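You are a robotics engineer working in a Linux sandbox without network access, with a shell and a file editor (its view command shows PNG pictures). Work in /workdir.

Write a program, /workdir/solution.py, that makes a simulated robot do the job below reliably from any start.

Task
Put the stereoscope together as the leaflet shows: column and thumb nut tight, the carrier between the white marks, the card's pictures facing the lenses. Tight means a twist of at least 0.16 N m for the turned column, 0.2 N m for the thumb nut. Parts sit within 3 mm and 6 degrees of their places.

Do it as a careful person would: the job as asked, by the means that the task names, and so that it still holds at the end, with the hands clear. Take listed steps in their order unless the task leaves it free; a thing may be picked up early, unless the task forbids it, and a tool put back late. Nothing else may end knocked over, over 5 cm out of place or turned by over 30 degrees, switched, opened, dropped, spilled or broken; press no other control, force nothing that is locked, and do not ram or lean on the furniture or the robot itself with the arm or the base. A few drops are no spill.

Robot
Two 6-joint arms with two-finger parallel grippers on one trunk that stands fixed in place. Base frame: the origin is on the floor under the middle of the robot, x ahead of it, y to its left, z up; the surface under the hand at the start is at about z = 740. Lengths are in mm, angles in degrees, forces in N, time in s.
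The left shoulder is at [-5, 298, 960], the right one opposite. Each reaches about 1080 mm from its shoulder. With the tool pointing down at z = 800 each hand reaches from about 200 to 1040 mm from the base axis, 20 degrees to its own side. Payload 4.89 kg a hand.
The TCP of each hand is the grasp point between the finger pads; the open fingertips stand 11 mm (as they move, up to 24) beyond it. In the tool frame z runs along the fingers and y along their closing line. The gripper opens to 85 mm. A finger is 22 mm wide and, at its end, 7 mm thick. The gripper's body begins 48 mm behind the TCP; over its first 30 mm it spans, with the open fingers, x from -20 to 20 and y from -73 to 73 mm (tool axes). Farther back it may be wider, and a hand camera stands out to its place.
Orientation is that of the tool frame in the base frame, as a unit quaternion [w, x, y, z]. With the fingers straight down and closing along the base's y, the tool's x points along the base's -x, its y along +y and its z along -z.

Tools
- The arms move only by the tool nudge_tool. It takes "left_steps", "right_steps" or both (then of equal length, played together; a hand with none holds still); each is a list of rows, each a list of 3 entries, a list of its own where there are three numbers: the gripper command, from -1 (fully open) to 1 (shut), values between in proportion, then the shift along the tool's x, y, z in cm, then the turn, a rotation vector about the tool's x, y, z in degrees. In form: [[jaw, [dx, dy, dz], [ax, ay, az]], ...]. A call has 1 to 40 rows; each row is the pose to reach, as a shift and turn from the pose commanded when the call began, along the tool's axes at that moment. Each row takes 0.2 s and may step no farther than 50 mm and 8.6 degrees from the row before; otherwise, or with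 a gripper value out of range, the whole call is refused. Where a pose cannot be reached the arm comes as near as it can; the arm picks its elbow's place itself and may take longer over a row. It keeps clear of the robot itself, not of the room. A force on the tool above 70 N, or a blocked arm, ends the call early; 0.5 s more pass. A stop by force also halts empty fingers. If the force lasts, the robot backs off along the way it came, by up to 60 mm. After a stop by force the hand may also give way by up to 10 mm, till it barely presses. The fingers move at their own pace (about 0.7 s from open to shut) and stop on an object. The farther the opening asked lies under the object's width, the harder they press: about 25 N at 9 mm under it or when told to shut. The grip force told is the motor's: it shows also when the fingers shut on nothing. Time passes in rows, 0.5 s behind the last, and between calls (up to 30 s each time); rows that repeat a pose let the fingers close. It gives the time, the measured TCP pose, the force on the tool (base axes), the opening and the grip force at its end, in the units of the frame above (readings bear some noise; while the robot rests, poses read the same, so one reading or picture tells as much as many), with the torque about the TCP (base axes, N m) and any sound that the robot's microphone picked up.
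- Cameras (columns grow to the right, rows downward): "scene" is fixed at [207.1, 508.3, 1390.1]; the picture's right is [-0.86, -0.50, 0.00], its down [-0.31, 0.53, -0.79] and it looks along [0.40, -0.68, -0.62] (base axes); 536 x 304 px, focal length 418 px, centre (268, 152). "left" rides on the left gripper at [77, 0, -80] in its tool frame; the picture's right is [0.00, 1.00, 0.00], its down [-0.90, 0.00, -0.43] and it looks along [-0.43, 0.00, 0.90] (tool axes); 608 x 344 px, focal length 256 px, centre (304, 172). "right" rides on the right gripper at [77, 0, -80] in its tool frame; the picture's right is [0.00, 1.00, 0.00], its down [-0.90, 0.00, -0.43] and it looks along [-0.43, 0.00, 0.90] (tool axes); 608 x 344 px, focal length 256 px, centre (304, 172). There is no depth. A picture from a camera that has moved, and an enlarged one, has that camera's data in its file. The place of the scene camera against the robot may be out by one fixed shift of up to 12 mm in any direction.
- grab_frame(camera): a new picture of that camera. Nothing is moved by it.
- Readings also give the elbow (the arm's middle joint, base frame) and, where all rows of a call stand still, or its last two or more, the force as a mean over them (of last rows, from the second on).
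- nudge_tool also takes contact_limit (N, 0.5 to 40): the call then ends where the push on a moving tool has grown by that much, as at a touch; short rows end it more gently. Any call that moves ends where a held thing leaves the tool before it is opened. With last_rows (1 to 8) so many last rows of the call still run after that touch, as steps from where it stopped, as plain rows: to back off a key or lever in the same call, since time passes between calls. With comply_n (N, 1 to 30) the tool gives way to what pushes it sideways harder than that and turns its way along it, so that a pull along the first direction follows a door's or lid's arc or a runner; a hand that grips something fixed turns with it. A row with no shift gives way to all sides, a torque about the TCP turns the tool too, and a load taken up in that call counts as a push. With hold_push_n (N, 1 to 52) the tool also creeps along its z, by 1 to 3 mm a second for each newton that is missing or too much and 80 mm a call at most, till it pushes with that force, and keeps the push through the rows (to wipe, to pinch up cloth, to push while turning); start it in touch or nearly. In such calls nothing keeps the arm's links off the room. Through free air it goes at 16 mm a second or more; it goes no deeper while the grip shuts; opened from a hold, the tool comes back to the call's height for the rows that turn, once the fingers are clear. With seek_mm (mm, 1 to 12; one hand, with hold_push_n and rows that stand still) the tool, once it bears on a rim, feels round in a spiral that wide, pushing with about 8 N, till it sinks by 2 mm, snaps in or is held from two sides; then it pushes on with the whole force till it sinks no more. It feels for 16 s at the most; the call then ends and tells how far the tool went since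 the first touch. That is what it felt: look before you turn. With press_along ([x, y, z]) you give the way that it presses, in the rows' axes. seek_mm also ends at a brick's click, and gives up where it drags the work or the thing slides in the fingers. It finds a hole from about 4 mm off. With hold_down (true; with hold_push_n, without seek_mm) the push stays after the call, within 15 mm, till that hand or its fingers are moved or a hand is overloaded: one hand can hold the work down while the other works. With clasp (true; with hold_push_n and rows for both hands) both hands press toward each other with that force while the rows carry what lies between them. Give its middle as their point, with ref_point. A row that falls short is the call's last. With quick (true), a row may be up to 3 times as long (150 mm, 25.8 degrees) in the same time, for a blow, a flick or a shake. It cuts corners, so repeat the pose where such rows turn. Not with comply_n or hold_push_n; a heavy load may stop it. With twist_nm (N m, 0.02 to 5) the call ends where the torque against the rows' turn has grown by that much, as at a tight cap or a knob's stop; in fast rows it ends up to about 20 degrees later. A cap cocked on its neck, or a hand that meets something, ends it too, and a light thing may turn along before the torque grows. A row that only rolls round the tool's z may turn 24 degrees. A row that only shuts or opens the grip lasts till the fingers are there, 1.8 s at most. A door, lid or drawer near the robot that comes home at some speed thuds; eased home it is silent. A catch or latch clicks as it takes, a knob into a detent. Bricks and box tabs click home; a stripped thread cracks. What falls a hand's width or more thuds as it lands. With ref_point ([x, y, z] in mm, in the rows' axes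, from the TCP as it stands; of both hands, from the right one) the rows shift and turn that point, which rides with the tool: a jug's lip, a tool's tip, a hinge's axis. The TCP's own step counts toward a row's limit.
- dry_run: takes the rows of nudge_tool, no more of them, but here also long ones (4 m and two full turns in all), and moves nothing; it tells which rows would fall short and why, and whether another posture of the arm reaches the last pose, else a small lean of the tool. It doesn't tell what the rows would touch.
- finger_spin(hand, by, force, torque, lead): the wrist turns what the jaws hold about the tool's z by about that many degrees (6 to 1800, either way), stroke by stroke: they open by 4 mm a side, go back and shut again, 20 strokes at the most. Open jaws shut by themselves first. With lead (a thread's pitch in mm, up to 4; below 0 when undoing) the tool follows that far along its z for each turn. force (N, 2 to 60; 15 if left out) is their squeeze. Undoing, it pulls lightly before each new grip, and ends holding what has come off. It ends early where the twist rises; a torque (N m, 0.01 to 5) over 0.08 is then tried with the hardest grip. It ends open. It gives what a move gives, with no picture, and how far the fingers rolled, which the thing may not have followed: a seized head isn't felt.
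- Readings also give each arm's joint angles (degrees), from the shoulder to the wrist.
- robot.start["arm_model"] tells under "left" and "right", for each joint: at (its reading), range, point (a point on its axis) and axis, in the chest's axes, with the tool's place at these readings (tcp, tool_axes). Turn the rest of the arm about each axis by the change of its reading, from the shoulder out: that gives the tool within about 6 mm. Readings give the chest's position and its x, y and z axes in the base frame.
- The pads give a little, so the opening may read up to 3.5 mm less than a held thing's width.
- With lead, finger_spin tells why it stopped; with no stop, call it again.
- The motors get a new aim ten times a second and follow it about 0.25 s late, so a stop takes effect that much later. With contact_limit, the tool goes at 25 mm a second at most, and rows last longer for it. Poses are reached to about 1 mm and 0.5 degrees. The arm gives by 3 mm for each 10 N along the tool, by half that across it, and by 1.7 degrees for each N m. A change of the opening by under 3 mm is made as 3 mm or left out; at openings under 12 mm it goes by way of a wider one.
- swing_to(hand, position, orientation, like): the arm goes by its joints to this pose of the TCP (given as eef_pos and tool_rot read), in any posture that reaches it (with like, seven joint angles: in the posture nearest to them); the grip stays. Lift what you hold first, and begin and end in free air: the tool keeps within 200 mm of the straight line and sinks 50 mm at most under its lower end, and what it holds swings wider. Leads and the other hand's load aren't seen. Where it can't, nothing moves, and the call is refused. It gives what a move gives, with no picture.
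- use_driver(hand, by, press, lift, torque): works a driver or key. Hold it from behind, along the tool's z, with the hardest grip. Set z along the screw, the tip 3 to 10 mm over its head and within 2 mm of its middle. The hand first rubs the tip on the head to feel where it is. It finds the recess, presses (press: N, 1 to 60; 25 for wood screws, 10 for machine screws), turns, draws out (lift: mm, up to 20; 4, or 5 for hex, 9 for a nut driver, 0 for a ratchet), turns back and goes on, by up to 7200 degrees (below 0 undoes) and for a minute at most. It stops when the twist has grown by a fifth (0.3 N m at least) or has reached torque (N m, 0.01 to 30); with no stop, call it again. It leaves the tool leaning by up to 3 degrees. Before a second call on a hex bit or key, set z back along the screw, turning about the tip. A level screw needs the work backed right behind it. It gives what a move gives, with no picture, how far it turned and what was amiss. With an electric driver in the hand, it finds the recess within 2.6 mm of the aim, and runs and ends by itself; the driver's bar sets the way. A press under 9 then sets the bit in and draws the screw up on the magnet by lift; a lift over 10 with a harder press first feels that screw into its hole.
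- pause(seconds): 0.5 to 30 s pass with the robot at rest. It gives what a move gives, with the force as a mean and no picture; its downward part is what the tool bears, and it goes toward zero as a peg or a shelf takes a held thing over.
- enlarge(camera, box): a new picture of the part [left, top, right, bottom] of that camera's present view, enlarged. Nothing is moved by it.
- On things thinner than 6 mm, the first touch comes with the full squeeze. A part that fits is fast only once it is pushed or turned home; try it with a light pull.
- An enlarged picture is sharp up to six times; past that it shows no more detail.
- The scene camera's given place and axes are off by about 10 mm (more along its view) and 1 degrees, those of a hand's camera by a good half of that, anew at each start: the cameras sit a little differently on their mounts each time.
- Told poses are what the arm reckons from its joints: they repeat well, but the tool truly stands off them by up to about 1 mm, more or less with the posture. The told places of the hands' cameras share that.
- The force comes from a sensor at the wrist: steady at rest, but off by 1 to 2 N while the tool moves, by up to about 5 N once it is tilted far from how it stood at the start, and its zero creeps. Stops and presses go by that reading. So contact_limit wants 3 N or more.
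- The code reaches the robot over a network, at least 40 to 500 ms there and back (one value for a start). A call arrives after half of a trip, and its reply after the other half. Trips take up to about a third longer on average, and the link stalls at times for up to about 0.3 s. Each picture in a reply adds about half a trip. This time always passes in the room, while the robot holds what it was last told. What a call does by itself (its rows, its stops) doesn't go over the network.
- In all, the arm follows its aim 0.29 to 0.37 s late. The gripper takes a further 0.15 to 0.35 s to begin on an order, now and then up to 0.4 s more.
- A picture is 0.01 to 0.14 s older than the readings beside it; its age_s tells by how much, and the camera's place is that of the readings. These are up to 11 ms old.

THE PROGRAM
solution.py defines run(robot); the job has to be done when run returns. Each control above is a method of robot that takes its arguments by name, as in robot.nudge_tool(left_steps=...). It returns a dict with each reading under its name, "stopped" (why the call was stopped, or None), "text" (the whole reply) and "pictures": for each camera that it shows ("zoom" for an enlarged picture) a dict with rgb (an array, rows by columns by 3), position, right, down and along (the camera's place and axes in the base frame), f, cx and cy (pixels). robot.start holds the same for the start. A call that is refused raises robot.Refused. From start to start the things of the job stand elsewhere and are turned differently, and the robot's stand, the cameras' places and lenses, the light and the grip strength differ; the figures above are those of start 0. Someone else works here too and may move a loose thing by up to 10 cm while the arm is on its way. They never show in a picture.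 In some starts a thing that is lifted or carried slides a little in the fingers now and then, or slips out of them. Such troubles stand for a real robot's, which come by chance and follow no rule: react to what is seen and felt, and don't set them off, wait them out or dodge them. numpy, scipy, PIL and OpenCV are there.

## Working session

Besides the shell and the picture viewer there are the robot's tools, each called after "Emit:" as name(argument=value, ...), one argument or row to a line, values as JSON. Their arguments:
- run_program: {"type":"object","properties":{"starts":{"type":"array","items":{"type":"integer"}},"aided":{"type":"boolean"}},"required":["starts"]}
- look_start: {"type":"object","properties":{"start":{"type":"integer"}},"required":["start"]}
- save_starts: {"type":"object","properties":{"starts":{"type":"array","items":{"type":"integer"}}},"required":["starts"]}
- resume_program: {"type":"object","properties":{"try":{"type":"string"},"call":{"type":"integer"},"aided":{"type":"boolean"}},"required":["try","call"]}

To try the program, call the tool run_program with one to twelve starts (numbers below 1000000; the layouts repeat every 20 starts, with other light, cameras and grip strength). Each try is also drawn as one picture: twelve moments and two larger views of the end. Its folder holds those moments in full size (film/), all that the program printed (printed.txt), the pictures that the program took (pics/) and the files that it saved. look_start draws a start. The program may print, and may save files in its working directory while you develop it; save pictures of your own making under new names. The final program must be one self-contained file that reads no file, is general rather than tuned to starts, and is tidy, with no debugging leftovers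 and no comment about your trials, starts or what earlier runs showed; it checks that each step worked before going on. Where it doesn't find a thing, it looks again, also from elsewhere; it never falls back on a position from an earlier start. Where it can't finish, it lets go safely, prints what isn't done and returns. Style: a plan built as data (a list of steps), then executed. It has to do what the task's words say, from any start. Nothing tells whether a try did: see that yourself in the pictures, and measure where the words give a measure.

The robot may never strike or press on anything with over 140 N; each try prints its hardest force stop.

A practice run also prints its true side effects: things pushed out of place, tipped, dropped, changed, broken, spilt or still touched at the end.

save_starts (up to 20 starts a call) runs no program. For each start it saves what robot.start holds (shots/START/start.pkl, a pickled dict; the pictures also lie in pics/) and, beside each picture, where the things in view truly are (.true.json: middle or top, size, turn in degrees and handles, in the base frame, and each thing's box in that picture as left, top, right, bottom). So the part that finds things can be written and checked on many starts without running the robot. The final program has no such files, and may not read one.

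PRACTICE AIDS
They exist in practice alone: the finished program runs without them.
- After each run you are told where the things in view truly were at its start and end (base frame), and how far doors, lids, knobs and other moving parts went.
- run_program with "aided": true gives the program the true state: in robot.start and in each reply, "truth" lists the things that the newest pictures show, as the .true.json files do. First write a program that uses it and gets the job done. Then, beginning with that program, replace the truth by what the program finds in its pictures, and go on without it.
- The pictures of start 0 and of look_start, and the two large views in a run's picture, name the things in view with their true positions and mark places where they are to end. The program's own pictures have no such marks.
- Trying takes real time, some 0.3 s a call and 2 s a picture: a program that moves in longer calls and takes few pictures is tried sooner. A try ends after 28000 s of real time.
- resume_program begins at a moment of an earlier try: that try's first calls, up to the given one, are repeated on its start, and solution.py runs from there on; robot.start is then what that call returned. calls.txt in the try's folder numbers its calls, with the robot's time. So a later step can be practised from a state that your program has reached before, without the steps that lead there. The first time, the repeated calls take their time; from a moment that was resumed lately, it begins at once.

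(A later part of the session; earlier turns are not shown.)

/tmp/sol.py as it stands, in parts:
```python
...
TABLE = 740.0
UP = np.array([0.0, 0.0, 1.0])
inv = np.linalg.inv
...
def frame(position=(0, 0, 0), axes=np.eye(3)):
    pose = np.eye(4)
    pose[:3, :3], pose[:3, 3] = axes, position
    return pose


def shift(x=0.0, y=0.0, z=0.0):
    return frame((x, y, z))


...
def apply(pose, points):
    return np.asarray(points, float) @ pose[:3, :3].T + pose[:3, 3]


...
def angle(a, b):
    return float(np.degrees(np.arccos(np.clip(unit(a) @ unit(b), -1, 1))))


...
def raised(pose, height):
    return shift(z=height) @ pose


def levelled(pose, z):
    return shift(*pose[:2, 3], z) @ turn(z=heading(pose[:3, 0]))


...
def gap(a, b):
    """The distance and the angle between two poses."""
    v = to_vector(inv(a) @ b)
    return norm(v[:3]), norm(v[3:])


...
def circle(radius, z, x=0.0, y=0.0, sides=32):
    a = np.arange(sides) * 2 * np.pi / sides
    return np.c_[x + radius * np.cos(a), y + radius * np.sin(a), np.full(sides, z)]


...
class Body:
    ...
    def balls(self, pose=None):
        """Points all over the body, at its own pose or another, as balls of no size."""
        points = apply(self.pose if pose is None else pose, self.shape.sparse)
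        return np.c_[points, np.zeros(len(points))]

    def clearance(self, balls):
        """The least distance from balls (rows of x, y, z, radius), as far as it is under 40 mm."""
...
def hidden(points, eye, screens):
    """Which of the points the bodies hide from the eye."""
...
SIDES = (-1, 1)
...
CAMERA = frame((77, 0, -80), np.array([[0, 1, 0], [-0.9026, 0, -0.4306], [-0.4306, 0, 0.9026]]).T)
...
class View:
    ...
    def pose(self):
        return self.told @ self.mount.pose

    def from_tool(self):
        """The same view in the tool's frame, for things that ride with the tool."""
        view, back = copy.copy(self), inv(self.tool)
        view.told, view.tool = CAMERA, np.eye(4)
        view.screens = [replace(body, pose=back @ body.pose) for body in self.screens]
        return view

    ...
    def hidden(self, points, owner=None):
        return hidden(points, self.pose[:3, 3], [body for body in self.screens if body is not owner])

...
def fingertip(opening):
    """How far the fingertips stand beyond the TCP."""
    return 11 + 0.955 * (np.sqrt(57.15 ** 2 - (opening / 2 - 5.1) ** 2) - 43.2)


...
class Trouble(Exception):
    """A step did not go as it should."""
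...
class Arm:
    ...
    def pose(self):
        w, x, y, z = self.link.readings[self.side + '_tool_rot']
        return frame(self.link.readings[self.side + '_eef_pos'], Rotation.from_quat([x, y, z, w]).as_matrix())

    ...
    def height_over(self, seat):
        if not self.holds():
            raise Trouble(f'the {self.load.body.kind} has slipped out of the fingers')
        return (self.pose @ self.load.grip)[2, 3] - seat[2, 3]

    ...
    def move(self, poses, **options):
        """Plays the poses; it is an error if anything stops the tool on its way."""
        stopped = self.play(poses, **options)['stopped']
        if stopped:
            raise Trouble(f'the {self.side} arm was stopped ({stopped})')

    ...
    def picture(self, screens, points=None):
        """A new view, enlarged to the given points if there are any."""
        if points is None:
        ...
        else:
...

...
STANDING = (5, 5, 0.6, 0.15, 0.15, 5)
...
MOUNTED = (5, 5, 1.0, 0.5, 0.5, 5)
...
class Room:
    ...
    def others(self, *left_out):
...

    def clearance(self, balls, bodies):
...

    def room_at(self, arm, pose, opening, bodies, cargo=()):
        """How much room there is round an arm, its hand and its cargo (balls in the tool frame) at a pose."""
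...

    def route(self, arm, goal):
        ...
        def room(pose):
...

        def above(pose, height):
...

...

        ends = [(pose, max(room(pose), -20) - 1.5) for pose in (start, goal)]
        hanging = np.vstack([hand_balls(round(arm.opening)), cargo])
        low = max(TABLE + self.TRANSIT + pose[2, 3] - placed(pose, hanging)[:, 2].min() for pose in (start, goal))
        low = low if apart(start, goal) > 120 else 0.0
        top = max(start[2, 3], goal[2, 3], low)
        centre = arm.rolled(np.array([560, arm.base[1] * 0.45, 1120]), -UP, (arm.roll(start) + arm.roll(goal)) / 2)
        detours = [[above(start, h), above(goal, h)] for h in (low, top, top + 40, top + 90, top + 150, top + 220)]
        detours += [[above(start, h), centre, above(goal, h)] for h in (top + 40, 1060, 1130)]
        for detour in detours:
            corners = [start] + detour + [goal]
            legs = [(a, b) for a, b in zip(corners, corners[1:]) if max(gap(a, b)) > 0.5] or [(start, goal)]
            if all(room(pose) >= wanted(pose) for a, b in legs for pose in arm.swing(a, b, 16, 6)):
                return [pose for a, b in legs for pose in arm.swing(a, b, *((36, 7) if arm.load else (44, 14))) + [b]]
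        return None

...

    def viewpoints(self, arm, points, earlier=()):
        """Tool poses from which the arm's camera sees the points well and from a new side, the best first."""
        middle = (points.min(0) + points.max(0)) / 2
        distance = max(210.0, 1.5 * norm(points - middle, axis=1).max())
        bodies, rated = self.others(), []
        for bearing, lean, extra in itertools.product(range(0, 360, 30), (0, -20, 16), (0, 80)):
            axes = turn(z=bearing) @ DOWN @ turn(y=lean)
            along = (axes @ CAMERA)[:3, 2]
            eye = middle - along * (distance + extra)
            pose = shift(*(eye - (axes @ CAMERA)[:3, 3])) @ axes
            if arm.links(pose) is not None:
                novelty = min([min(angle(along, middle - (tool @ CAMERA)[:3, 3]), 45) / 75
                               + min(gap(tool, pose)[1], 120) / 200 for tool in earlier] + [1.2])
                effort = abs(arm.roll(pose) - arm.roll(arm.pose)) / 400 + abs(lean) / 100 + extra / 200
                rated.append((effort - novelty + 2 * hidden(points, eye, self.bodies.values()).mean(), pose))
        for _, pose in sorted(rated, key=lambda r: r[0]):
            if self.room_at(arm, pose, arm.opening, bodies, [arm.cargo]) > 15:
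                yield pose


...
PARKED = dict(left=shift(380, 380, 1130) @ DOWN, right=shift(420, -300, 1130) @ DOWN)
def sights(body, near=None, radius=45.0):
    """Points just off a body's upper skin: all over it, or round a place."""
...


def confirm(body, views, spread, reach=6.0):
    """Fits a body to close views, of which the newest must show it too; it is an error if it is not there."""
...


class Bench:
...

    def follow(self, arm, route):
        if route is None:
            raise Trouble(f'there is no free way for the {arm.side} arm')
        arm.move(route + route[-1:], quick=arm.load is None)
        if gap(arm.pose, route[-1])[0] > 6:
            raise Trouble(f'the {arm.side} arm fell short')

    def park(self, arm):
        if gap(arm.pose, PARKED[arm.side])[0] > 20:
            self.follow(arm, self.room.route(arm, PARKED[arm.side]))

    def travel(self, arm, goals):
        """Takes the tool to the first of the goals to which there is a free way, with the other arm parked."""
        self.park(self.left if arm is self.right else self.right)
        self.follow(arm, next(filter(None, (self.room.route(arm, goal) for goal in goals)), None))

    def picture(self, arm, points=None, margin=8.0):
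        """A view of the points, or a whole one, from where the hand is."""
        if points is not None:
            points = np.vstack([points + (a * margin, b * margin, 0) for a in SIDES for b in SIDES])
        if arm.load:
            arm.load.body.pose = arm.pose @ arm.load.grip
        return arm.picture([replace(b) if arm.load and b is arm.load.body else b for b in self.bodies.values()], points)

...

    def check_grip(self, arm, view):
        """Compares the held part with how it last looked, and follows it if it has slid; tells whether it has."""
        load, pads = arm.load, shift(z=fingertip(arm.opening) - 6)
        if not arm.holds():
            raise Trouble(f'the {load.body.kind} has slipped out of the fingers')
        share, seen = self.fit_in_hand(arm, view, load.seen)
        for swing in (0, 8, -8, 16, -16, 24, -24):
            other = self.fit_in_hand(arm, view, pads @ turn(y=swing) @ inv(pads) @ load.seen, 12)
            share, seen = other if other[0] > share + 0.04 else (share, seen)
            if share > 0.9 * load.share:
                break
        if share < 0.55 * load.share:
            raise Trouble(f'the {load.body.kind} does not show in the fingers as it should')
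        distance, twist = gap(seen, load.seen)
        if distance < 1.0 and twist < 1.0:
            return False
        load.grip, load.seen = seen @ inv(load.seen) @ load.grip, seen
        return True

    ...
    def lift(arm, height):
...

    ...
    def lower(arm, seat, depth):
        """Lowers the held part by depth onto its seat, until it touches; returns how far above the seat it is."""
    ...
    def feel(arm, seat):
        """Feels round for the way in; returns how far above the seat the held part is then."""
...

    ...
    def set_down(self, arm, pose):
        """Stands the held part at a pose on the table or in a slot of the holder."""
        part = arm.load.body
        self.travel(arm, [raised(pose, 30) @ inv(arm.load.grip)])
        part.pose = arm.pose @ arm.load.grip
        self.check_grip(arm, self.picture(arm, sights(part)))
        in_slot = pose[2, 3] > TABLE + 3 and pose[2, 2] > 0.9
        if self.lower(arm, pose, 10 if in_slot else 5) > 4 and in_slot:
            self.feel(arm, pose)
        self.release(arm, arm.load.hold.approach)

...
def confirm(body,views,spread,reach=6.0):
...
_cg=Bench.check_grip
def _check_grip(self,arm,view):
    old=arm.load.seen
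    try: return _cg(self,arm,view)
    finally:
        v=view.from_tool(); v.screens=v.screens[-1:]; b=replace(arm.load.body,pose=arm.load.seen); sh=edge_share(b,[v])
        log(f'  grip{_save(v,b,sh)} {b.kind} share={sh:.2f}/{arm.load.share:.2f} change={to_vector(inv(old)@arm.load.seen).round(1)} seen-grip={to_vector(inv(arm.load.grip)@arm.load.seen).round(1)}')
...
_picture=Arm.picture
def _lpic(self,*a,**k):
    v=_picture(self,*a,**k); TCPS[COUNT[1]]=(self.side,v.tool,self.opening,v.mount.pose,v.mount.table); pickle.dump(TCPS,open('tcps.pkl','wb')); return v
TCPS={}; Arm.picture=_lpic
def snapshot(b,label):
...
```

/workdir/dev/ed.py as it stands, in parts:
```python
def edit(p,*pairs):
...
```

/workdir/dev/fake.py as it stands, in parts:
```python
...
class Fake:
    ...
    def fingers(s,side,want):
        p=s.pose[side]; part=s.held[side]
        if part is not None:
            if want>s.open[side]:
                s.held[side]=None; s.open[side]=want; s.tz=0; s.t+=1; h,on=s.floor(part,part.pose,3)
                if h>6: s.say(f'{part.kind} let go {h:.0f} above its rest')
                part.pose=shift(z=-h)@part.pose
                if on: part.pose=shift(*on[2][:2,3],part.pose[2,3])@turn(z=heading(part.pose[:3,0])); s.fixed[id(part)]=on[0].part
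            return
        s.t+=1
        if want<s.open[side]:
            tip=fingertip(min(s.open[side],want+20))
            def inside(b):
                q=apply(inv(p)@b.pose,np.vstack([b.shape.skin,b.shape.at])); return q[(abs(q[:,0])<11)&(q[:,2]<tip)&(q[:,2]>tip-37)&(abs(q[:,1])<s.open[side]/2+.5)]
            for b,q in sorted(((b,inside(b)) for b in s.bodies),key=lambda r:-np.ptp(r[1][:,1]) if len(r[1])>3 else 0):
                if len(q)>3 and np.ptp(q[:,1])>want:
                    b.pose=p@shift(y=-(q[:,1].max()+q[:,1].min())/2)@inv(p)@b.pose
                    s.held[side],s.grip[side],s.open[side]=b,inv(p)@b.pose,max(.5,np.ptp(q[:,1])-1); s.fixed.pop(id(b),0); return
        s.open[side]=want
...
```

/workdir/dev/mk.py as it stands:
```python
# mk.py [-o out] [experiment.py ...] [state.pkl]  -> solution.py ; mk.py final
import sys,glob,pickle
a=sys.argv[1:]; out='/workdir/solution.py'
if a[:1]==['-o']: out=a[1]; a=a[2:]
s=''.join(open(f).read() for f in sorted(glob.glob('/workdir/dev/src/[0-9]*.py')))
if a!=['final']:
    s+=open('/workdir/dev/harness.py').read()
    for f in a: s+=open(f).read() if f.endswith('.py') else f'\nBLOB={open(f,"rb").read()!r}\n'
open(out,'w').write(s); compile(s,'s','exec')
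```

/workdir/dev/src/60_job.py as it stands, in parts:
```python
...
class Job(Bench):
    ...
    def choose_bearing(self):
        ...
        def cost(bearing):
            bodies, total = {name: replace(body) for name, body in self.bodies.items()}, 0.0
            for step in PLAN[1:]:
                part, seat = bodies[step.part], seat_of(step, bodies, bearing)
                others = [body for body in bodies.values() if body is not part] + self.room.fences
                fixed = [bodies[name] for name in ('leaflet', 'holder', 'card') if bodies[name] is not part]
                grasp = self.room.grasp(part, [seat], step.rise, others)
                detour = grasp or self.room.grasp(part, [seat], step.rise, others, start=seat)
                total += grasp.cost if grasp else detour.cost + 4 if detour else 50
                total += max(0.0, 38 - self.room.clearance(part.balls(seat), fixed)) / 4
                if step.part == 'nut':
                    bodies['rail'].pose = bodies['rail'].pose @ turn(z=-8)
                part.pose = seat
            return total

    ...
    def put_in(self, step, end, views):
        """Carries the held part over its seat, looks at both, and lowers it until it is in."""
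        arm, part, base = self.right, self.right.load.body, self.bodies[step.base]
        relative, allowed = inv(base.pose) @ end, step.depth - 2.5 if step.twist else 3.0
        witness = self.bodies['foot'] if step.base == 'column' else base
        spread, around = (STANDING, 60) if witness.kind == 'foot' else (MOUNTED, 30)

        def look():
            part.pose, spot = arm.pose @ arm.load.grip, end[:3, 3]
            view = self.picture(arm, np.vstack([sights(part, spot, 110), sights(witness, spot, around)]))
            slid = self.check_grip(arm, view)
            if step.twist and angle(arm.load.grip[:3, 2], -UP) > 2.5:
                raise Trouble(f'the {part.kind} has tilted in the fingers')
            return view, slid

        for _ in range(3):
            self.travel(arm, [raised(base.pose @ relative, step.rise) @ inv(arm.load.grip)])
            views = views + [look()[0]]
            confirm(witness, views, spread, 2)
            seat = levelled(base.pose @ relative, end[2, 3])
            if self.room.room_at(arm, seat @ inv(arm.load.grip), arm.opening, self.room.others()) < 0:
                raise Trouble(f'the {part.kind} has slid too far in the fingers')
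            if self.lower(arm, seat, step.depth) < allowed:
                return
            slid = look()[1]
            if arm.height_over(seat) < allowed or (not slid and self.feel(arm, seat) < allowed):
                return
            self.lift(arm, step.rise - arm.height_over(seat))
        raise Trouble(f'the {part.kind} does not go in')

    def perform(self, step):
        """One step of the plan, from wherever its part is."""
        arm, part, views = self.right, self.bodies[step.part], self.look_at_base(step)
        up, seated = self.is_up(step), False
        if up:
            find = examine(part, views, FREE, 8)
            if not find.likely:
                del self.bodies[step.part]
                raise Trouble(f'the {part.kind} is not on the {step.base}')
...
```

```bash
cd /workdir; awk '/===== hood/{c++} c==1' /tmp/fake0/log.txt | head -30 | cut -c1-220; grep -n "choose_bearing\|follow_rail" /tmp/fake0/log.txt | head -3; echo; awk '/===== hood/{c++} c>=1' /tmp/fake1/log.txt | grep -v "^    call" | head -90 | cut -c1-220
```

```text
===== hood t 354.2 call 160
    call161 t=356.2 r  {'quick': True} pos=[527.5, -45.2, 980.7] F=[0, 0, 0] T=0 o=40.0  
    call163 t=359.9 r  {'quick': True} pos=[527.1, -41.5, 980.9] F=[0, 0, 0] T=0 o=40.0  
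    call164 t=361.7 r  {'quick': True} pos=[528.0, -41.5, 981.2] F=[0, 0, 0] T=0 o=40.0  
  confirm#30 rail n=2 0.89 last=0.90 d=[ 0.   0.   0.1 -0.   0.1  0. ] at=[ 546.  -131.   860.1] yaw=-80.0 tilt=0.1
    call166 t=365.0 r  {'quick': True} pos=[456.2, 19.3, 881.9] F=[0, 0, 0] T=0 o=40.0  
  examine#31 hood n=1 e=0.80 c=0.97 d=[-0.5 -0.  -0.7  0.   0.1 -0.1] at=[464.9   4.7 739.5] yaw=-102.0 tilt=0.3
    call168 t=368.9 r  {'quick': True} pos=[449.6, 7.7, 875.1] F=[0, 0, 0] T=0 o=40.0  
    call169 t=371.1 r  {} pos=[449.7, 7.5, 875.3] F=[0, 0, 0] T=0 o=61.0  
  confirm#32 hood n=2 0.83 last=0.87 d=[ 0.2  0.1  0.7 -0.   0.2  0.1] at=[464.9   4.5 740.2] yaw=-102.0 tilt=0.4
    call171 t=376.0 r  {'contact_limit': 5} pos=[464.0, 4.3, 807.5] F=[0, 0, 0] T=0 o=61.0  
    call172 t=377.8 r  {} pos=[463.4, 4.3, 807.6] F=[0, 0, 0] T=0 o=61.0  
  confirm#33 hood n=3 0.86 last=0.88 d=[-0.1 -0.1  0.1 -0.   0.1  0. ] at=[464.9   4.6 740.3] yaw=-101.9 tilt=0.5
    call174 t=380.5 r  {} pos=[463.4, 4.3, 807.6] F=[0, 0, 0] T=0 o=46.1  
  take: right (0, 0, 60) reach 14 lean 12 cost 0.68 opening 46.1 share 0.88 
    call176 t=383.0 r  {} pos=[463.5, 4.3, 837.7] F=[0, 0, 0] T=0 o=46.1  
#### hood: there is no free way for the right arm
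    call177 t=386.0 r  {} pos=[463.5, 4.3, 907.7] F=[0, 0, 0] T=0 o=46.1  
    call178 t=387.8 r  {'quick': False} pos=[463.4, 4.2, 837.6] F=[0, 0, 0] T=0 o=46.1  
  grip#34 hood share=0.88/0.88 change=[-0. -0.  0. -0. -0.  0.] seen-grip=[ 0.2  0.  -0.   0.  -0.2 -0. ]
    call180 t=390.7 r  {'contact_limit': 8} pos=[463.4, 4.2, 815.1] F=[0, 0, 0] T=0 o=46.1  
    call181 t=393.7 r  {'contact_limit': 3.5} pos=[463.4, 4.2, 807.6] F=[0, 0, 0] T=0 o=46.1 the force on the tool changed by as much as was asked 
  lower: 0.0 [ 0.1  0.   0.   0.  -0.1 -0. ] 
    call182 t=395.9 r  {} pos=[463.3, 4.4, 807.5] F=[0, 0, 0] T=0 o=61.0  
    call183 t=398.1 r  {} pos=[448.4, 6.8, 876.0] F=[0, 0, 0] T=0 o=61.0  
    call184 t=400.3 r  {} pos=[448.8, 7.0, 876.2] F=[0, 0, 0] T=0 o=0.0  
    call185 t=403.1 r  {'quick': True} pos=[449.9, -149.9, 1100.4] F=[0, 0, 0] T=0 o=0.0  
    call187 t=406.0 r  {'quick': True} pos=[449.7, -350.2, 1100.1] F=[0, 0, 0] T=0 o=0.0  
    call189 t=409.1 r  {'quick': True} pos=[699.9, -320.1, 1100.3] F=[0, 0, 0] T=0 o=0.0  
    call191 t=411.6 r  {'quick': True} pos=[790.3, -280.1, 1100.4] F=[0, 0, 0] T=0 o=0.0  
94:  choose_bearing: 280.0 cpu=18.1
179:  follow_rail: at=[ 546.  -131.   860.2] yaw=-80.0 tilt=0.1 
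215:  follow_rail: at=[ 546.  -131.   860.1] yaw=-80.0 tilt=0.2 cpu=3.3

===== hood t 279.4 call 127
  confirm#22 rail n=2 0.87 last=0.82 d=[-0.1  0.1 -0.   0.   0.1 -0. ] at=[ 571.9 -171.9  860. ] yaw=-40.0 tilt=0.1
  examine#23 hood n=1 e=0.79 c=0.97 d=[ 0.2 -0.1 -0.  -0.  -0.   0.1] at=[573.9 179.  740.3] yaw=109.0 tilt=0.1
  confirm#24 hood n=2 0.84 last=0.88 d=[ 0.   0.  -0.   0.  -0.1 -0. ] at=[573.9 179.  740.3] yaw=109.0 tilt=0.0
  confirm#25 hood n=3 0.86 last=0.87 d=[ 0.  0. -0.  0. -0. -0.] at=[573.9 179.  740.3] yaw=109.0 tilt=0.0
  take: right (0, 0, 60) reach 14 lean 0 cost 0.60 opening 46.0 share 0.86 
  grip#26 hood share=0.84/0.86 change=[ 0.  0.  0.  0. -0. -0.] seen-grip=[ 0.1  0.1  0.   0.1 -0.1 -0.1]
  confirm#27 rail n=3 0.84 last=0.80 d=[-0.   0.1  0.3 -0.1 -0.2  0.1] at=[ 572.  -171.8  860.3] yaw=-40.0 tilt=0.1
  lower: 0.3 [ 0.1 -0.   0.3 -0.  -0.   0. ] 
  confirm#28 hood n=1 0.86 last=0.86 d=[ 0.   0.1  0.4  0.1 -0.  -0.1] at=[481.7 -96.1 872.4] yaw=-40.1 tilt=0.1
  misfit: hood 0.5 0.1 
===== board t 323.6 call 149
  confirm#29 rail n=2 0.85 last=0.83 d=[ 0.1 -0.2  0.2 -0.  -0.  -0.1] at=[ 571.9 -172.   860.2] yaw=-40.1 tilt=0.0
  examine#30 board n=1 e=0.71 c=0.90 d=[-0.2  0.1  0.5  0.   0.1  0.1] at=[798.  -87.9 740.4] yaw=-51.0 tilt=0.1
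  confirm#31 board n=2 0.71 last=0.70 d=[-0.  0. -0.  0.  0. -0.] at=[798.  -88.  740.4] yaw=129.0 tilt=0.0
  confirm#32 board n=3 0.73 last=0.79 d=[-0.  0. -0. -0. -0.  0.] at=[798.  -88.  740.3] yaw=129.0 tilt=0.0
  take: right (0, 0, 69) reach 5 lean 0 cost 0.19 opening 13.0 share 0.79 
  grip#33 board share=0.73/0.79 change=[-0.  0.  0. -0.  0.  0.] seen-grip=[-0.1  0.1  0.2 -0.1  0.1 -0. ]
  confirm#34 rail n=3 0.81 last=0.79 d=[-0.  -0.   0.1  0.1 -0.   0. ] at=[ 571.9 -172.   860.3] yaw=-40.0 tilt=0.1
  lower: 0.3 [-0.   0.   0.3  0.  -0.  -0. ] 
  confirm#35 board n=1 0.63 last=0.63 d=[-0.2 -0.   0.5 -0.1  0.1 -0. ] at=[ 507.  -117.5  872.5] yaw=139.9 tilt=0.1
  misfit: board 0.5 0.1 
===== lens 1 t 367.2 call 172
  confirm#36 board n=2 0.81 last=0.86 d=[ 0.1  0.   0.3  0.  -0.2  0. ] at=[ 507.  -117.5  872.3] yaw=-40.1 tilt=0.2
  examine#37 lens n=1 e=0.68 c=0.95 d=[-0.6 -0.2  0.2 -0.1 -0.2  1.3] at=[ 735.9 -398.5  746.9] yaw=-11.3 tilt=0.3
  confirm#38 lens n=2 0.73 last=0.79 d=[ 0.2 -0.  -0.5 -0.3 -0.8  0.2] at=[ 735.7 -398.4  746.4] yaw=168.9 tilt=1.2
  confirm#39 lens n=3 0.77 last=0.83 d=[-1.2  0.3 -0.1  0.3  1.1 -0.1] at=[ 736.9 -399.   746.3] yaw=168.8 tilt=0.1
  take: right (0, 0, 60) reach 4 lean 12 cost 1.12 opening 5.2 share 0.85 
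  grip#40 lens share=0.81/0.85 change=[-0. -0.  0.  0. -0.  0.] seen-grip=[-1.2  0.3  0.8 -0.1  1.1 -0.1]
  confirm#41 board n=3 0.75 last=0.48 d=[ 0.  0.  0.  0.  0. -0.] at=[ 507.  -117.5  872.3] yaw=-40.1 tilt=0.2
  lower: 54.3 [ 0.   0.1 54.3  0.  -0.   0. ] 
  grip#42 lens share=0.81/0.85 change=[-0. -0.  0.  0. -0.  0.] seen-grip=[-1.2  0.3  0.8 -0.1  1.1 -0.1]
  feel: 0.3 [ 1.4  0.   0.3  0.  -0.   0. ] 
  confirm#43 lens n=1 0.87 last=0.87 d=[-1.3 -0.2  0.1 -0.  -0.   0. ] at=[527.  -93.5 892.1] yaw=139.9 tilt=0.0
  misfit: lens 1 0.2 0.0 
===== lens 2 t 413.5 call 196
  confirm#44 board n=2 0.78 last=0.78 d=[ 0.  -0.   0.3 -0.  -0.2  0. ] at=[ 507.  -117.5  872.3] yaw=-40.0 tilt=0.2
  examine#45 lens n=1 e=0.69 c=0.93 d=[-0.1  0.   0.2 -0.5 -0.5  0.5] at=[ 718.8 -486.7  746.8] yaw=-11.9 tilt=0.3
  confirm#46 lens n=2 0.73 last=0.79 d=[-0.2  0.3 -0.4 -0.2 -0.2  0.2] at=[ 719.  -487.   746.4] yaw=168.4 tilt=0.1
  confirm#47 lens n=3 0.76 last=0.79 d=[ 0.3 -0.3 -0.  -0.3 -0.2  0.3] at=[ 718.8 -486.7  746.4] yaw=168.7 tilt=0.3
  take: right (0, 0, 60) reach 4 lean 24 cost 1.71 opening 5.2 share 0.72 
  grip#48 lens share=0.76/0.72 change=[-0. -0.  0. -0.  0.  0.] seen-grip=[-0.1  0.3  0.6  0.  -0.   0.1]
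  confirm#49 board n=3 0.77 last=0.59 d=[-0.  0.  0. -0.  0. -0.] at=[ 507.  -117.5  872.3] yaw=-40.1 tilt=0.1
  lower: 0.3 [ 0.1 -0.3  0.3 -0.1  0.   0. ] 
  confirm#50 lens n=1 0.88 last=0.88 d=[ 0.   0.3  0.2 -0.  -0.   0.6] at=[ 486.9 -141.   892.2] yaw=140.6 tilt=0.0
  misfit: lens 2 0.3 0.6 
===== fin t 460.3 call 218
  confirm#51 rail n=2 0.83 last=0.81 d=[ 0.1  0.   0.4  0.1 -0.1  0. ] at=[ 572.  -172.1  860.4] yaw=-40.0 tilt=0.1
  examine#52 fin n=1 e=0.81 c=0.94 d=[ 0.1  0.2  0.2 -0.  -0.   0. ] at=[ 747.9 -217.9  740. ] yaw=86.9 tilt=0.2
  confirm#53 fin n=2 0.83 last=0.82 d=[-0.  -0.   0.1 -0.1 -0.   0.1] at=[ 748.  -218.   740.1] yaw=86.9 tilt=0.1
  confirm#54 fin n=3 0.86 last=0.89 d=[-0.1 -0.  -0.  -0.   0.   0. ] at=[ 748.  -218.1  740. ] yaw=87.0 tilt=0.0
  take: right (0, 0, 46) reach 12 lean 0 cost 0.26 opening 5.1 share 0.86 
  grip#55 fin share=0.28/0.86 change=[-0.  0.  0. -0. -0.  0.] seen-grip=[-0.3 -0.1  0.4 -0.1 -0.3  0. ]
#### fin: the fin does not show in the fingers as it should
  grip#56 fin share=0.85/0.86 change=[-0.  0.  0. -0. -0.  0.] seen-grip=[-0.3 -0.1  0.4 -0.1 -0.3  0. ]
  lower: 0.1 [-0.1  0.1  0.1  0.   0.1 -0.1] 
  examine foot n=8 e=0.85 c=0.80 d=[ 0.1 -0.1 -0.   0.   0.  -0.4] at=[ 572.1 -172.1  740. ] yaw=-18.9 tilt=0.0
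  follow_rail: at=[ 572.  -172.1  860.1] yaw=-40.0 tilt=0.3 cpu=3.0
  examine holder n=8 e=0.61 c=0.88 d=[-0.1 -0.1  0.1 -0.1 -0.  -0. ] at=[ 762.6 -449.8  740.4] yaw=-11.1 tilt=0.3
  examine leaflet n=8 e=0.88 c=0.96 d=[-0.1  0.  -0.  -0.   0.  -0. ] at=[ 952.6 -242.   740.3] yaw=-1.1 tilt=0.1
  examine carrier n=8 e=0.77 c=0.91 d=[ 0. -0. -0.  0. -0. -0.] at=[827.   79.9 740.1] yaw=-27.0 tilt=0.0
  examine fin n=8 e=0.77 c=0.91 d=[-0.  -0.2 -0.2  0.1  0.  -0.2] at=[ 748.1 -218.1  740. ] yaw=86.7 tilt=0.2
  examine card n=8 e=0.80 c=0.98 d=[ 0.2 -0.3  0.  -0.1 -0.1 -0.1] at=[ 797.7 -457.5  746.9] yaw=-11.4 tilt=0.8
  survey: wall -575.0 mount [-1.6   1.7   1.1   0.07 -0.    0.16] cpu=7.2
===== fin t 545.1 call 261
  confirm#57 rail n=2 0.81 last=0.79 d=[-0.1  0.1 -0.1  0.1  0.1  0. ] at=[ 572.  -172.   859.9] yaw=-40.0 tilt=0.2
  examine#58 fin n=1 e=0.80 c=0.93 d=[ 0.2  0.1  0.1 -0.   0.   0.2] at=[ 748.1 -217.9  740.1] yaw=87.0 tilt=0.2
  confirm#59 fin n=2 0.83 last=0.82 d=[-0.1 -0.  -0.  -0.1  0.   0.1] at=[ 748.1 -218.   740.1] yaw=87.0 tilt=0.1
  confirm#60 fin n=3 0.86 last=0.89 d=[-0.1 -0.   0.  -0.1 -0.   0. ] at=[ 748.1 -218.1  740.1] yaw=87.0 tilt=0.1
  take: right (0, 0, 46) reach 12 lean 0 cost 0.26 opening 5.1 share 0.87 
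  grip#61 fin share=0.28/0.87 change=[-0. -0.  0.  0. -0. -0.] seen-grip=[-0.3 -0.1  0.5 -0.2 -0.4  0. ]
#### fin: the fin does not show in the fingers as it should
  grip#62 fin share=0.87/0.87 change=[-0. -0.  0.  0. -0. -0.] seen-grip=[-0.3 -0.1  0.5 -0.2 -0.4  0. ]
  lower: -0.0 [ 0.   0.  -0.   0.  -0.1 -0. ] 
  examine foot n=8 e=0.85 c=0.82 d=[-0.   0.  -0.   0.  -0.  -0.3] at=[ 572.1 -172.1  740. ] yaw=-19.2 tilt=0.1
  follow_rail: at=[ 572.1 -172.   860. ] yaw=-40.0 tilt=0.4 cpu=4.8
  examine holder n=8 e=0.61 c=0.88 d=[ 0.1  0.  -0.1 -0.  -0.1 -0. ] at=[ 762.7 -449.9  740.3] yaw=-11.1 tilt=0.3
  examine leaflet n=8 e=0.87 c=0.96 d=[ 0.1 -0.1 -0.  -0.   0.  -0. ] at=[ 952.6 -242.   740.3] yaw=-1.1 tilt=0.1
  examine carrier n=8 e=0.76 c=0.90 d=[ 0.1  0.  -0.1  0.  -0.  -0. ] at=[827.   79.9 740.1] yaw=-27.0 tilt=0.1
  examine fin n=8 e=0.77 c=0.91 d=[-0.1 -0.2 -0.1  0.1  0.  -0.1] at=[ 748.3 -218.2  740. ] yaw=86.9 tilt=0.1
  examine card n=8 e=0.80 c=0.98 d=[-0.4  0.1 -0.   0.1  0.3  0.1] at=[ 797.3 -457.4  746.9] yaw=-11.3 tilt=0.6
  survey: wall -575.0 mount [-1.6   1.7   1.1   0.07 -0.    0.16] cpu=11.1
===== fin t 630.3 call 303
  confirm#63 rail n=2 0.81 last=0.80 d=[-0.2 -0.1  0.1  0.1  0.2  0. ] at=[ 571.9 -172.   860.1] yaw=-40.0 tilt=0.2
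  examine#64 fin n=1 e=0.79 c=0.94 d=[ 0.2  0.1  0.1 -0.   0.   0. ] at=[ 748.2 -218.   740.1] yaw=86.9 tilt=0.0
  confirm#65 fin n=2 0.82 last=0.82 d=[-0.1 -0.   0.  -0.1  0.   0.1] at=[ 748.2 -218.   740.1] yaw=87.0 tilt=0.1
  confirm#66 fin n=3 0.86 last=0.89 d=[-0.1 -0.   0.1 -0.1 -0.  -0. ] at=[ 748.2 -218.1  740.2] yaw=87.0 tilt=0.1
  take: right (0, 0, 46) reach 12 lean 0 cost 0.25 opening 5.1 share 0.87 
  grip#67 fin share=0.26/0.87 change=[ 0. -0.  0. -0. -0.  0.] seen-grip=[-0.3 -0.1  0.4 -0.1 -0.3  0.1]
#### fin: the fin does not show in the fingers as it should
```

```bash
cd /workdir; cat > /tmp/e.py <<'EOF'
exec(open('/workdir/dev/ed.py').read())
edit('/workdir/dev/fake.py',
"""                    b.pose=p@shift(y=""","""                    if b.kind not in('nut','column'):
                        ax=max([sg*b.pose[:3,i] for i in range(3) for sg in SIDES],key=lambda a:a@p[:3,1]); c=apply(p,q.mean(0))
                        b.pose=shift(*c)@frame(axes=Rotation.align_vectors([p[:3,1]],[ax])[0].as_matrix())@shift(*-c)@b.pose; q=inside(b)
                    b.pose=p@shift(y=""")
edit('40_room.py',
"""        detours += [[above(start, h), centre, above(goal, h)] for h in (top + 40, 1060, 1130)]
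""","""        detours += [[above(start, h), centre, above(goal, h)] for h in (top + 40, 1060, 1130)]
        detours += [[shift(*way) @ start, above(shift(*way) @ start, h), above(goal, h)]
                    for distance in (50, 100) for way in circle(distance, 0, sides=8) for h in (top + 10, top + 90)]
""",
"""    def viewpoints(self, arm, points, earlier=()):""",
"""    def showing_places(self, arm, near):
        \"\"\"Tool poses near a given one at which the held part shows against the bare table, the best first.\"\"\"
        bodies, cargo = self.others(), arm.cargo

        def cost(pose):
            eye = (pose @ CAMERA)[:3, 3]
            rays = apply(pose, cargo[:, :3]) - eye
            behind = eye + rays * (eye[2] - TABLE - 1) / np.maximum(-rays[:, 2:], 10)
            return hidden(behind, eye, bodies).mean() + gap(pose, near)[0] / 450

        poses = [near] + [shift(*way) @ near for distance in (50, 100) for way in circle(distance, 30, sides=8)]
        return (p for p in sorted(poses, key=cost) if p is near or self.room_at(arm, p, arm.opening, bodies, [cargo]) > 15)

    def viewpoints(self, arm, points, earlier=()):""")
edit('50_bench.py',
"""    def check_grip(self, arm, view):
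        \"\"\"Compares the held part with how it last looked, and follows it if it has slid; tells whether it has.\"\"\"
        load, pads = arm.load, shift(z=fingertip(arm.opening) - 6)
""","""    def check_grip(self, arm, near):
        \"\"\"Looks at the held part near a pose of it, and follows it if it has slid; tells whether it has.\"\"\"
        load, pads = arm.load, shift(z=fingertip(arm.opening) - 6)
        self.travel(arm, itertools.islice(self.room.showing_places(arm, near @ inv(load.grip)), 4))
        view = self.picture(arm, sights(replace(load.body, pose=arm.pose @ load.grip)))
""",
"""        part = arm.load.body
        self.travel(arm, [raised(pose, 30) @ inv(arm.load.grip)])
        part.pose = arm.pose @ arm.load.grip
        self.check_grip(arm, self.picture(arm, sights(part)))
""","""        self.check_grip(arm, raised(pose, 30))
        self.travel(arm, [raised(pose, 30) @ inv(arm.load.grip)])
""",
"""        self.follow(arm, next(filter(None, (self.room.route(arm, goal) for goal in goals)), None))
""","""        for goal in goals:
            route = [] if max(gap(arm.pose, goal)) < 1.5 else self.room.route(arm, goal)
            if route is not None:
                return self.follow(arm, route)
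        raise Trouble(f'there is no free way for the {arm.side} arm')
""",
"""        if route is None:
            raise Trouble(f'there is no free way for the {arm.side} arm')
        arm.move(route + route[-1:], quick=arm.load is None)
        if gap(arm.pose, route[-1])[0] > 6:
            raise Trouble(f'the {arm.side} arm fell short')

    def park(self, arm):
        if gap(arm.pose, PARKED[arm.side])[0] > 20:
            self.follow(arm, self.room.route(arm, PARKED[arm.side]))
""","""        \"\"\"Takes the tool to the first of the goals to which there is a free way.\"\"\"
        XX
""")
s=open('/workdir/dev/src/50_bench.py').read()
a=s.index("    def follow(self, arm, route):"); b=s.index("    def picture(self, arm, points=None")
s=s[:a]+'''    def go(self, arm, goals):
        """Takes the tool to the first of the goals to which there is a free way."""
        for goal in goals:
            if max(gap(arm.pose, goal)) < 1.5:
                return
            route = self.room.route(arm, goal)
            if route:
                arm.move(route + [goal], quick=arm.load is None)
                if gap(arm.pose, goal)[0] > 6:
                    raise Trouble(f'the {arm.side} arm fell short')
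                return
        raise Trouble(f'there is no free way for the {arm.side} arm')

    def park(self, arm):
        if gap(arm.pose, PARKED[arm.side])[0] > 20:
            self.go(arm, [PARKED[arm.side]])

    def travel(self, arm, goals):
        """Moves one arm, with the other one parked."""
        self.park(self.left if arm is self.right else self.right)
        self.go(arm, goals)

'''+s[b:]
open('/workdir/dev/src/50_bench.py','w').write(s)
s=open('/workdir/dev/src/60_job.py').read()
a=s.index("        def look():"); b=s.index("    def perform(self, step):")
s=s[:a].rstrip()+'''
        for attempt in range(3):
            slid = self.check_grip(arm, raised(base.pose @ relative, step.rise))
            if step.twist and angle(arm.load.grip[:3, 2], -UP) > 2.5:
                raise Trouble(f'the {part.kind} has tilted in the fingers')
            self.travel(arm, [raised(base.pose @ relative, step.rise) @ inv(arm.load.grip)])
            views = views + [self.picture(arm, sights(witness, end[:3, 3], around))]
            confirm(witness, views, spread, 2)
            seat = levelled(base.pose @ relative, end[2, 3])
            if self.room.room_at(arm, seat @ inv(arm.load.grip), arm.opening, self.room.others()) < 0:
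                raise Trouble(f'the {part.kind} has slid too far in the fingers')
            if self.lower(arm, seat, step.depth) < allowed or (attempt and not slid and self.feel(arm, seat) < allowed):
                return
            self.lift(arm, step.rise - arm.height_over(seat))
        raise Trouble(f'the {part.kind} does not go in')

'''+s[b:]
s=s.replace("(STANDING, 60) if witness.kind == 'foot' else (MOUNTED, 30)","(STANDING, 60) if witness.kind == 'foot' else (MOUNTED, 70)")
open('/workdir/dev/src/60_job.py','w').write(s)
edit('60_job.py',
"""                if step.part == 'nut':
                    bodies['rail']""","""                way_up = np.vstack([part.balls(raised(part.pose, height)) for height in (60, 100, 140)])
                total += 3 * (self.room.clearance(way_up, [b for b in others if b.pose[2, 3] > TABLE + 90]) < 20)
                if step.part == 'nut':
                    bodies['rail']""")
edit('/workdir/dev/harness.py',
"""def _check_grip(self,arm,view):
    old=arm.load.seen
    try: return _cg(self,arm,view)
    finally:
        v=view.from_tool();""","""def _check_grip(self,arm,near):
    old=arm.load.seen
    try: return _cg(self,arm,near)
    finally:
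        v=LAST[0].from_tool();""",
"v=_picture(self,*a,**k); TCPS","v=LAST[0]=_picture(self,*a,**k); TCPS","TCPS={};","LAST=[None]; TCPS={};")
EOF
python3 /tmp/e.py; python3 dev/mk.py -o /tmp/sol.py; cat > dev/fk.sh <<'EOF'
#!/bin/bash
# fk.sh layouts...  (two at a time)
cp /tmp/sol.py /tmp/sol_$$.py
printf '%s\n' "$@" | xargs -P ${P:-2} -I{} sh -c "rm -rf /tmp/fake{}; OMP_NUM_THREADS=1 timeout 1500 python3 /workdir/dev/fake.py {} /tmp/sol_$$.py > /tmp/f{}.txt 2>&1"
for n in "$@"; do tail -n 12 /tmp/f$n.txt; done
EOF
chmod +x dev/fk.sh; dev/fk.sh 0 1
```

```text
fin: the fin is not where it was
card: the fingers did not close on the card
card: the fingers did not close on the card
card: the fingers did not close on the card
card: the fingers did not close on the card
card: the fingers did not close on the card
Not done: card
FAKE END 0 placed 9 sim 952 calls 482 pics 175 cpu 186 []
fin: the fin is not where it was
fin: the fin is not where it was
fin: the fin does not go in
fin: the fin is not on the rail
fin: not found: fin
Not done: fin, carrier, card
FAKE END 1 placed 8 sim 822 calls 418 pics 150 cpu 191 []
```

```bash
cd /workdir; awk '/===== fin/{c++} c>=1' /tmp/fake1/log.txt | grep -v "^    call" | grep -v "n=8" | head -70 | cut -c1-220; awk '/===== card/{c++} c==1' /tmp/fake0/log.txt | head -22 | cut -c1-200
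```

```text
===== fin t 470.7 call 227
  confirm#50 rail n=2 0.86 last=0.86 d=[ 0.1  0.   0.5 -0.   0.  -0. ] at=[ 571.9 -171.9  860.5] yaw=120.0 tilt=0.0
  examine#51 fin n=1 e=0.86 c=0.92 d=[ 0.2  0.1  0.2 -0.1 -0.  -0. ] at=[ 748.  -217.8  740.1] yaw=86.9 tilt=0.1
  confirm#52 fin n=2 0.85 last=0.81 d=[-0.1  0.  -0.  -0.1  0.   0. ] at=[ 748.  -217.9  740. ] yaw=86.9 tilt=0.1
  confirm#53 fin n=3 0.88 last=0.89 d=[-0.1 -0.  -0.  -0.   0.   0. ] at=[ 748. -218.  740.] yaw=86.9 tilt=0.0
  take: right (0, 0, 46) reach 12 lean 0 cost 0.29 opening 5.0 share 0.86 
  grip#54 fin share=0.66/0.86 change=[-0.  0.  0. -0.  0.  0.] seen-grip=[-0.4  0.   0.4  0.  -0.3 -0. ]
  confirm#55 rail n=3 0.89 last=0.88 d=[ 0.2  0.   0.4  0.   0.  -0. ] at=[ 571.8 -171.8  861. ] yaw=119.9 tilt=0.1
  lower: 0.0 [ 0.3  0.   0.   0.  -0.   0.1] 
  confirm#56 fin n=1 0.18 last=0.18 d=[ 0.  0.  0.  0.  0. -0.] at=[ 598.5 -218.   872. ] yaw=-60.0 tilt=0.0
#### fin: the fin is not where it was
  follow_rail: at=[ 572.  -171.8  859.7] yaw=120.0 tilt=0.3 cpu=4.3
  survey: wall -575.0 mount [-1.61  1.7   1.11  0.07  0.01  0.16] cpu=10.7
===== fin t 551.2 call 270
  confirm#57 rail n=2 0.89 last=0.85 d=[-0.   0.   0.6 -0.   0.1  0. ] at=[ 571.9 -171.8  860.6] yaw=120.0 tilt=0.1
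  examine#58 fin n=2 e=0.45 c=0.92 d=[-0.4  6.8 -7.1  1.   2.3  0.1] at=[ 604.2 -214.3  864.9] yaw=-59.9 tilt=2.5
  misfit: fin 9.8 2.5 
  examine#59 fin n=1 e=0.53 c=0.93 d=[ 1.4 -0.4  0.3 -0.5 -0.1 -0.1] at=[ 603.9 -212.9  865.2] yaw=120.0 tilt=2.8
  confirm#60 fin n=2 0.38 last=0.26 d=[ 0. -0.  0.  0.  0.  0.] at=[ 603.9 -212.9  865.2] yaw=-60.0 tilt=2.8
#### fin: the fin is not where it was
  follow_rail: at=[ 571.9 -171.8  859.8] yaw=119.9 tilt=0.4 cpu=2.4
  survey: wall -575.0 mount [-1.61  1.7   1.11  0.07  0.01  0.16] cpu=8.8
===== fin t 600.6 call 299
  confirm#61 rail n=2 0.60 last=0.53 d=[ 3.9  0.1  0.5 -0.1  0.  -0.1] at=[ 569.9 -168.4  860.5] yaw=119.8 tilt=0.1
  examine#62 fin n=2 e=0.46 c=0.90 d=[ 7.8 -0.  -4.2 -0.3 -0.1  0.6] at=[ 607.7 -219.4  860.7] yaw=-59.4 tilt=2.6
  misfit: fin 16.8 2.7 
  examine#63 fin n=1 e=0.46 c=0.92 d=[ 0.8  0.2  0.   1.2 -0.1 -0.6] at=[ 607.1 -218.8  860.8] yaw=120.0 tilt=2.4
  confirm#64 fin n=2 0.50 last=0.42 d=[-4.4  0.  -0.2  0.3  1.   0.5] at=[ 604.9 -214.9  860.8] yaw=-59.5 tilt=3.4
  confirm#65 fin n=3 0.46 last=0.40 d=[-2.9 -0.   0.6  0.1  1.   0.2] at=[ 603.4 -212.5  861.6] yaw=-59.4 tilt=4.4
  take: right (0, 0, 46) reach 12 lean 12 cost 0.85 opening 5.0 share 0.30 
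  grip#66 fin share=0.76/0.30 change=[ 2.2 -0.1 10.3 -0.2 -5.2  0. ] seen-grip=[-1.7  0.1  0.9  0.2  0.9  0. ]
  confirm#67 rail n=3 0.83 last=0.84 d=[ 0.2  0.   0.3  0.1 -0.   0.1] at=[ 569.9 -168.3  860.7] yaw=119.9 tilt=0.0
  lower: 9.8 [ 0.   0.1  9.8  0.   0.  -0. ] 
  grip#68 fin share=0.72/0.30 change=[-0.  0.  0.  0.  0.  0.] seen-grip=[-1.7  0.1  0.9  0.2  0.9  0. ]
  confirm#69 rail n=4 0.84 last=0.84 d=[ 0.1  0.   0.1  0.1 -0.1  0. ] at=[ 569.8 -168.2  860.9] yaw=119.9 tilt=0.2
  lower: 9.8 [-0.   0.   9.8  0.   0.  -0. ] 
  feel: 9.8 [-0.   0.   9.8  0.   0.  -0. ] 
  grip#70 fin share=0.71/0.30 change=[-0.  0.  0.  0.  0.  0.] seen-grip=[-1.7  0.1  0.9  0.2  0.9  0. ]
  confirm#71 rail n=5 0.85 last=0.84 d=[ 0.2  0.   0.1  0.1 -0.1  0. ] at=[ 569.7 -168.1  861. ] yaw=119.9 tilt=0.3
  lower: 9.8 [ 0.  -0.1  9.8 -0.1 -0.1 -0. ] 
  feel: 9.8 [ 0.  -0.1  9.8 -0.1 -0.1 -0. ] 
#### fin: the fin does not go in
  grip#72 fin share=0.67/0.30 change=[-0.  0.  0.  0.  0.  0.] seen-grip=[-1.7  0.1  0.9  0.2  0.9  0. ]
  follow_rail: at=[ 572.  -171.8  859.9] yaw=119.9 tilt=0.2 cpu=2.5
  examine fin n=14 e=0.09 c=0.24 d=[-1.9  6.4 -0.2 -0.4  0.1  4.7] at=[ 537.4 -278.3  921.5] yaw=-54.5 tilt=4.4
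  examine fin n=14 e=0.09 c=0.31 d=[-4.2 -6.7  0.3 -0.  -0.  -2.2] at=[ 702.  -478.1  740.3] yaw=80.3 tilt=0.0
  examine fin n=14 e=0.16 c=0.27 d=[ 1.7 -4.5 -0.1  0.   0.  -6. ] at=[ 804.4 -351.8  739.9] yaw=-21.0 tilt=0.0
  examine fin n=14 e=0.11 c=0.22 d=[ 4.  -1.  -0.1  0.   0.  -5.9] at=[ 703.5 -433.2  739.9] yaw=76.6 tilt=0.0
  examine fin n=14 e=0.14 c=0.07 d=[-0.4 -0.4  2.2 -2.   5.2  0.5] at=[761.2  18.6 750.5] yaw=-32.0 tilt=99.1
  examine fin n=14 e=0.16 c=0.09 d=[ 2.6  0.9 -2.6  0.1 -2.9  0.4] at=[ 551.4 -254.9  749.9] yaw=52.6 tilt=97.0
  examine fin n=14 e=0.10 c=0.06 d=[-0.9  1.9 -4.6  2.1  5.8  0.3] at=[814.5 123.5 749.1] yaw=-32.6 tilt=95.0
  examine fin n=14 e=0.15 c=0.11 d=[-0.5 -4.8 -0.1  1.8  0.5 -1.3] at=[ 631.2 -142.6  759.5] yaw=152.5 tilt=90.5
  examine fin n=14 e=0.13 c=0.04 d=[ 0.2  9.9  5.7  6.5 -0.1 -0.4] at=[ 928.6 -345.2  758.8] yaw=15.8 tilt=89.9
  examine fin n=14 e=0.25 c=0.04 d=[-0.  -3.6 -4.9  3.1 -0.   0.1] at=[1135.6 -547.7  759. ] yaw=-117.6 tilt=90.0
  survey: wall -575.0 mount [-1.61  1.7   1.11  0.07  0.01  0.16] cpu=27.6
===== fin t 750.3 call 378
  confirm#73 rail n=2 0.73 last=0.60 d=[ 0.   0.1 -0.2 -0.  -0.1  0. ] at=[ 571.9 -171.8  859.8] yaw=120.0 tilt=0.1
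  examine#74 fin n=2 e=0.40 c=0.89 d=[ 0.2  0.2  0.1  0.4 -0.4  0.9] at=[ 598.1 -217.7  872.1] yaw=120.8 tilt=0.6
#### fin: the fin is not on the rail
  follow_rail: at=[ 572.  -171.8  859.9] yaw=119.9 tilt=0.3 cpu=3.7
  examine fin n=14 e=0.11 c=0.30 d=[-4.8 -6.4  0.3  0.  -0.   1.4] at=[ 701.7 -475.6  740.3] yaw=83.9 tilt=0.0
  examine fin n=14 e=0.23 c=0.17 d=[ 2.6  0.2 -0.1  0.   0.  -5.2] at=[ 717.1 -362.4  739.9] yaw=77.3 tilt=0.0
  examine fin n=14 e=0.10 c=0.23 d=[ 1.9 -2.2 -0.  -0.  -0.  -9.5] at=[ 704.4 -435.4  740. ] yaw=73.0 tilt=0.0
  examine fin n=14 e=0.14 c=0.07 d=[-0.1 -0.8  2.4 -2.6  5.1  0.2] at=[761.6  18.7 750.9] yaw=-31.9 tilt=99.7
  examine fin n=14 e=0.12 c=0.06 d=[-1.1  1.5  1.8  3.1  5.5 -0.1] at=[817.3 129.3 748.7] yaw=-32.3 tilt=94.0
  examine fin n=14 e=0.12 c=0.09 d=[ 4.2 -1.2  6.6 -0.2 -3.3 -0.1] at=[ 548.4 -250.7  750.8] yaw=53.1 tilt=97.3
  examine fin n=14 e=0.15 c=0.11 d=[-0.  -4.9 -1.6  1.3 -0.3 -1.9] at=[ 631.3 -141.1  759. ] yaw=-177.1 tilt=89.7
  examine fin n=14 e=0.12 c=0.04 d=[ 0.2 10.   5.9  6.8 -0.1 -0.5] at=[ 928.5 -342.   758.8] yaw=11.8 tilt=89.9
  examine fin n=14 e=0.22 c=0.04 d=[-0.  -3.6 -4.2  3.6 -0.   0. ] at=[1134.9 -547.5  759. ] yaw=-129.2 tilt=90.0
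#### fin: not found: fin
===== card t 680.7 call 334
    call335 t=682.3 r  {'quick': True} pos=[550.7, -34.3, 996.2] F=[0, 0, 0] T=0 o=36.0  
    call337 t=686.4 r  {'quick': True} pos=[575.8, -40.8, 996.4] F=[0, 0, 0] T=0 o=36.0  
  confirm#74 carrier n=2 0.76 last=0.76 d=[-0.  -0.1  0.5 -0.   0.1 -0. ] at=[563.4 -32.6 860.5] yaw=80.0 tilt=0.1
    call339 t=690.1 r  {'quick': True} pos=[702.9, -382.9, 900.7] F=[0, 0, 0] T=0 o=36.0  
  examine#75 card n=1 e=0.86 c=0.59 d=[ 1.  -0.  -0.  -0.  -0.6  0.1] at=[ 703.3 -400.3  746.3] yaw=-4.0 tilt=0.6
    call341 t=693.8 r  {'quick': True} pos=[703.9, -371.4, 906.4] F=[0, 0, 0] T=0 o=36.0  
    call342 t=695.6 r  {'quick': True} pos=[703.8, -369.8, 908.2] F=[0, 0, 0] T=0 o=36.0  
    call343 t=697.8 r  {} pos=[703.8, -369.7, 908.3] F=[0, 0, 0] T=0 o=16.0  
  confirm#76 card n=2 0.85 last=0.85 d=[-0.9  0.1 -0.1  0.1  0.7 -0.1] at=[ 702.4 -400.1  746.2] yaw=-4.1 tilt=0.2
    call345 t=702.5 r  {'contact_limit': 5} pos=[704.6, -369.9, 838.2] F=[0, 0, 0] T=0 o=16.0  
  confirm#77 card n=3 0.87 last=0.87 d=[ 0.1  0.2 -0.2  0.2 -0.1 -0.1] at=[ 702.5 -399.9  746. ] yaw=-4.2 tilt=0.2
    call347 t=705.2 r  {} pos=[704.6, -369.9, 838.2] F=[0, 0, 0] T=0 o=0.6  
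#### card: the fingers did not close on the card
    call348 t=707.4 r  {} pos=[704.8, -369.9, 838.2] F=[0, 0, 0] T=0 o=12.6  
    call349 t=709.6 r  {} pos=[705.0, -369.7, 907.7] F=[0, 0, 0] T=0 o=12.6  
    call350 t=711.8 r  {} pos=[705.2, -369.6, 907.6] F=[0, 0, 0] T=0 o=0.0  
    call351 t=715.0 r  {'quick': True} pos=[450.4, -150.5, 1100.0] F=[0, 0, 0] T=0 o=0.0  
    call353 t=717.9 r  {'quick': True} pos=[450.7, -350.5, 1100.1] F=[0, 0, 0] T=0 o=0.0  
    call355 t=721.0 r  {'quick': True} pos=[700.6, -320.4, 1100.6] F=[0, 0, 0] T=0 o=0.0  
    call357 t=723.5 r  {'quick': True} pos=[790.1, -280.3, 1100.5] F=[0, 0, 0] T=0 o=0.0  
    call359 t=726.6 r  {'quick': True} pos=[719.8, -250.1, 1100.2] F=[0, 0, 0] T=0 o=0.0  
```

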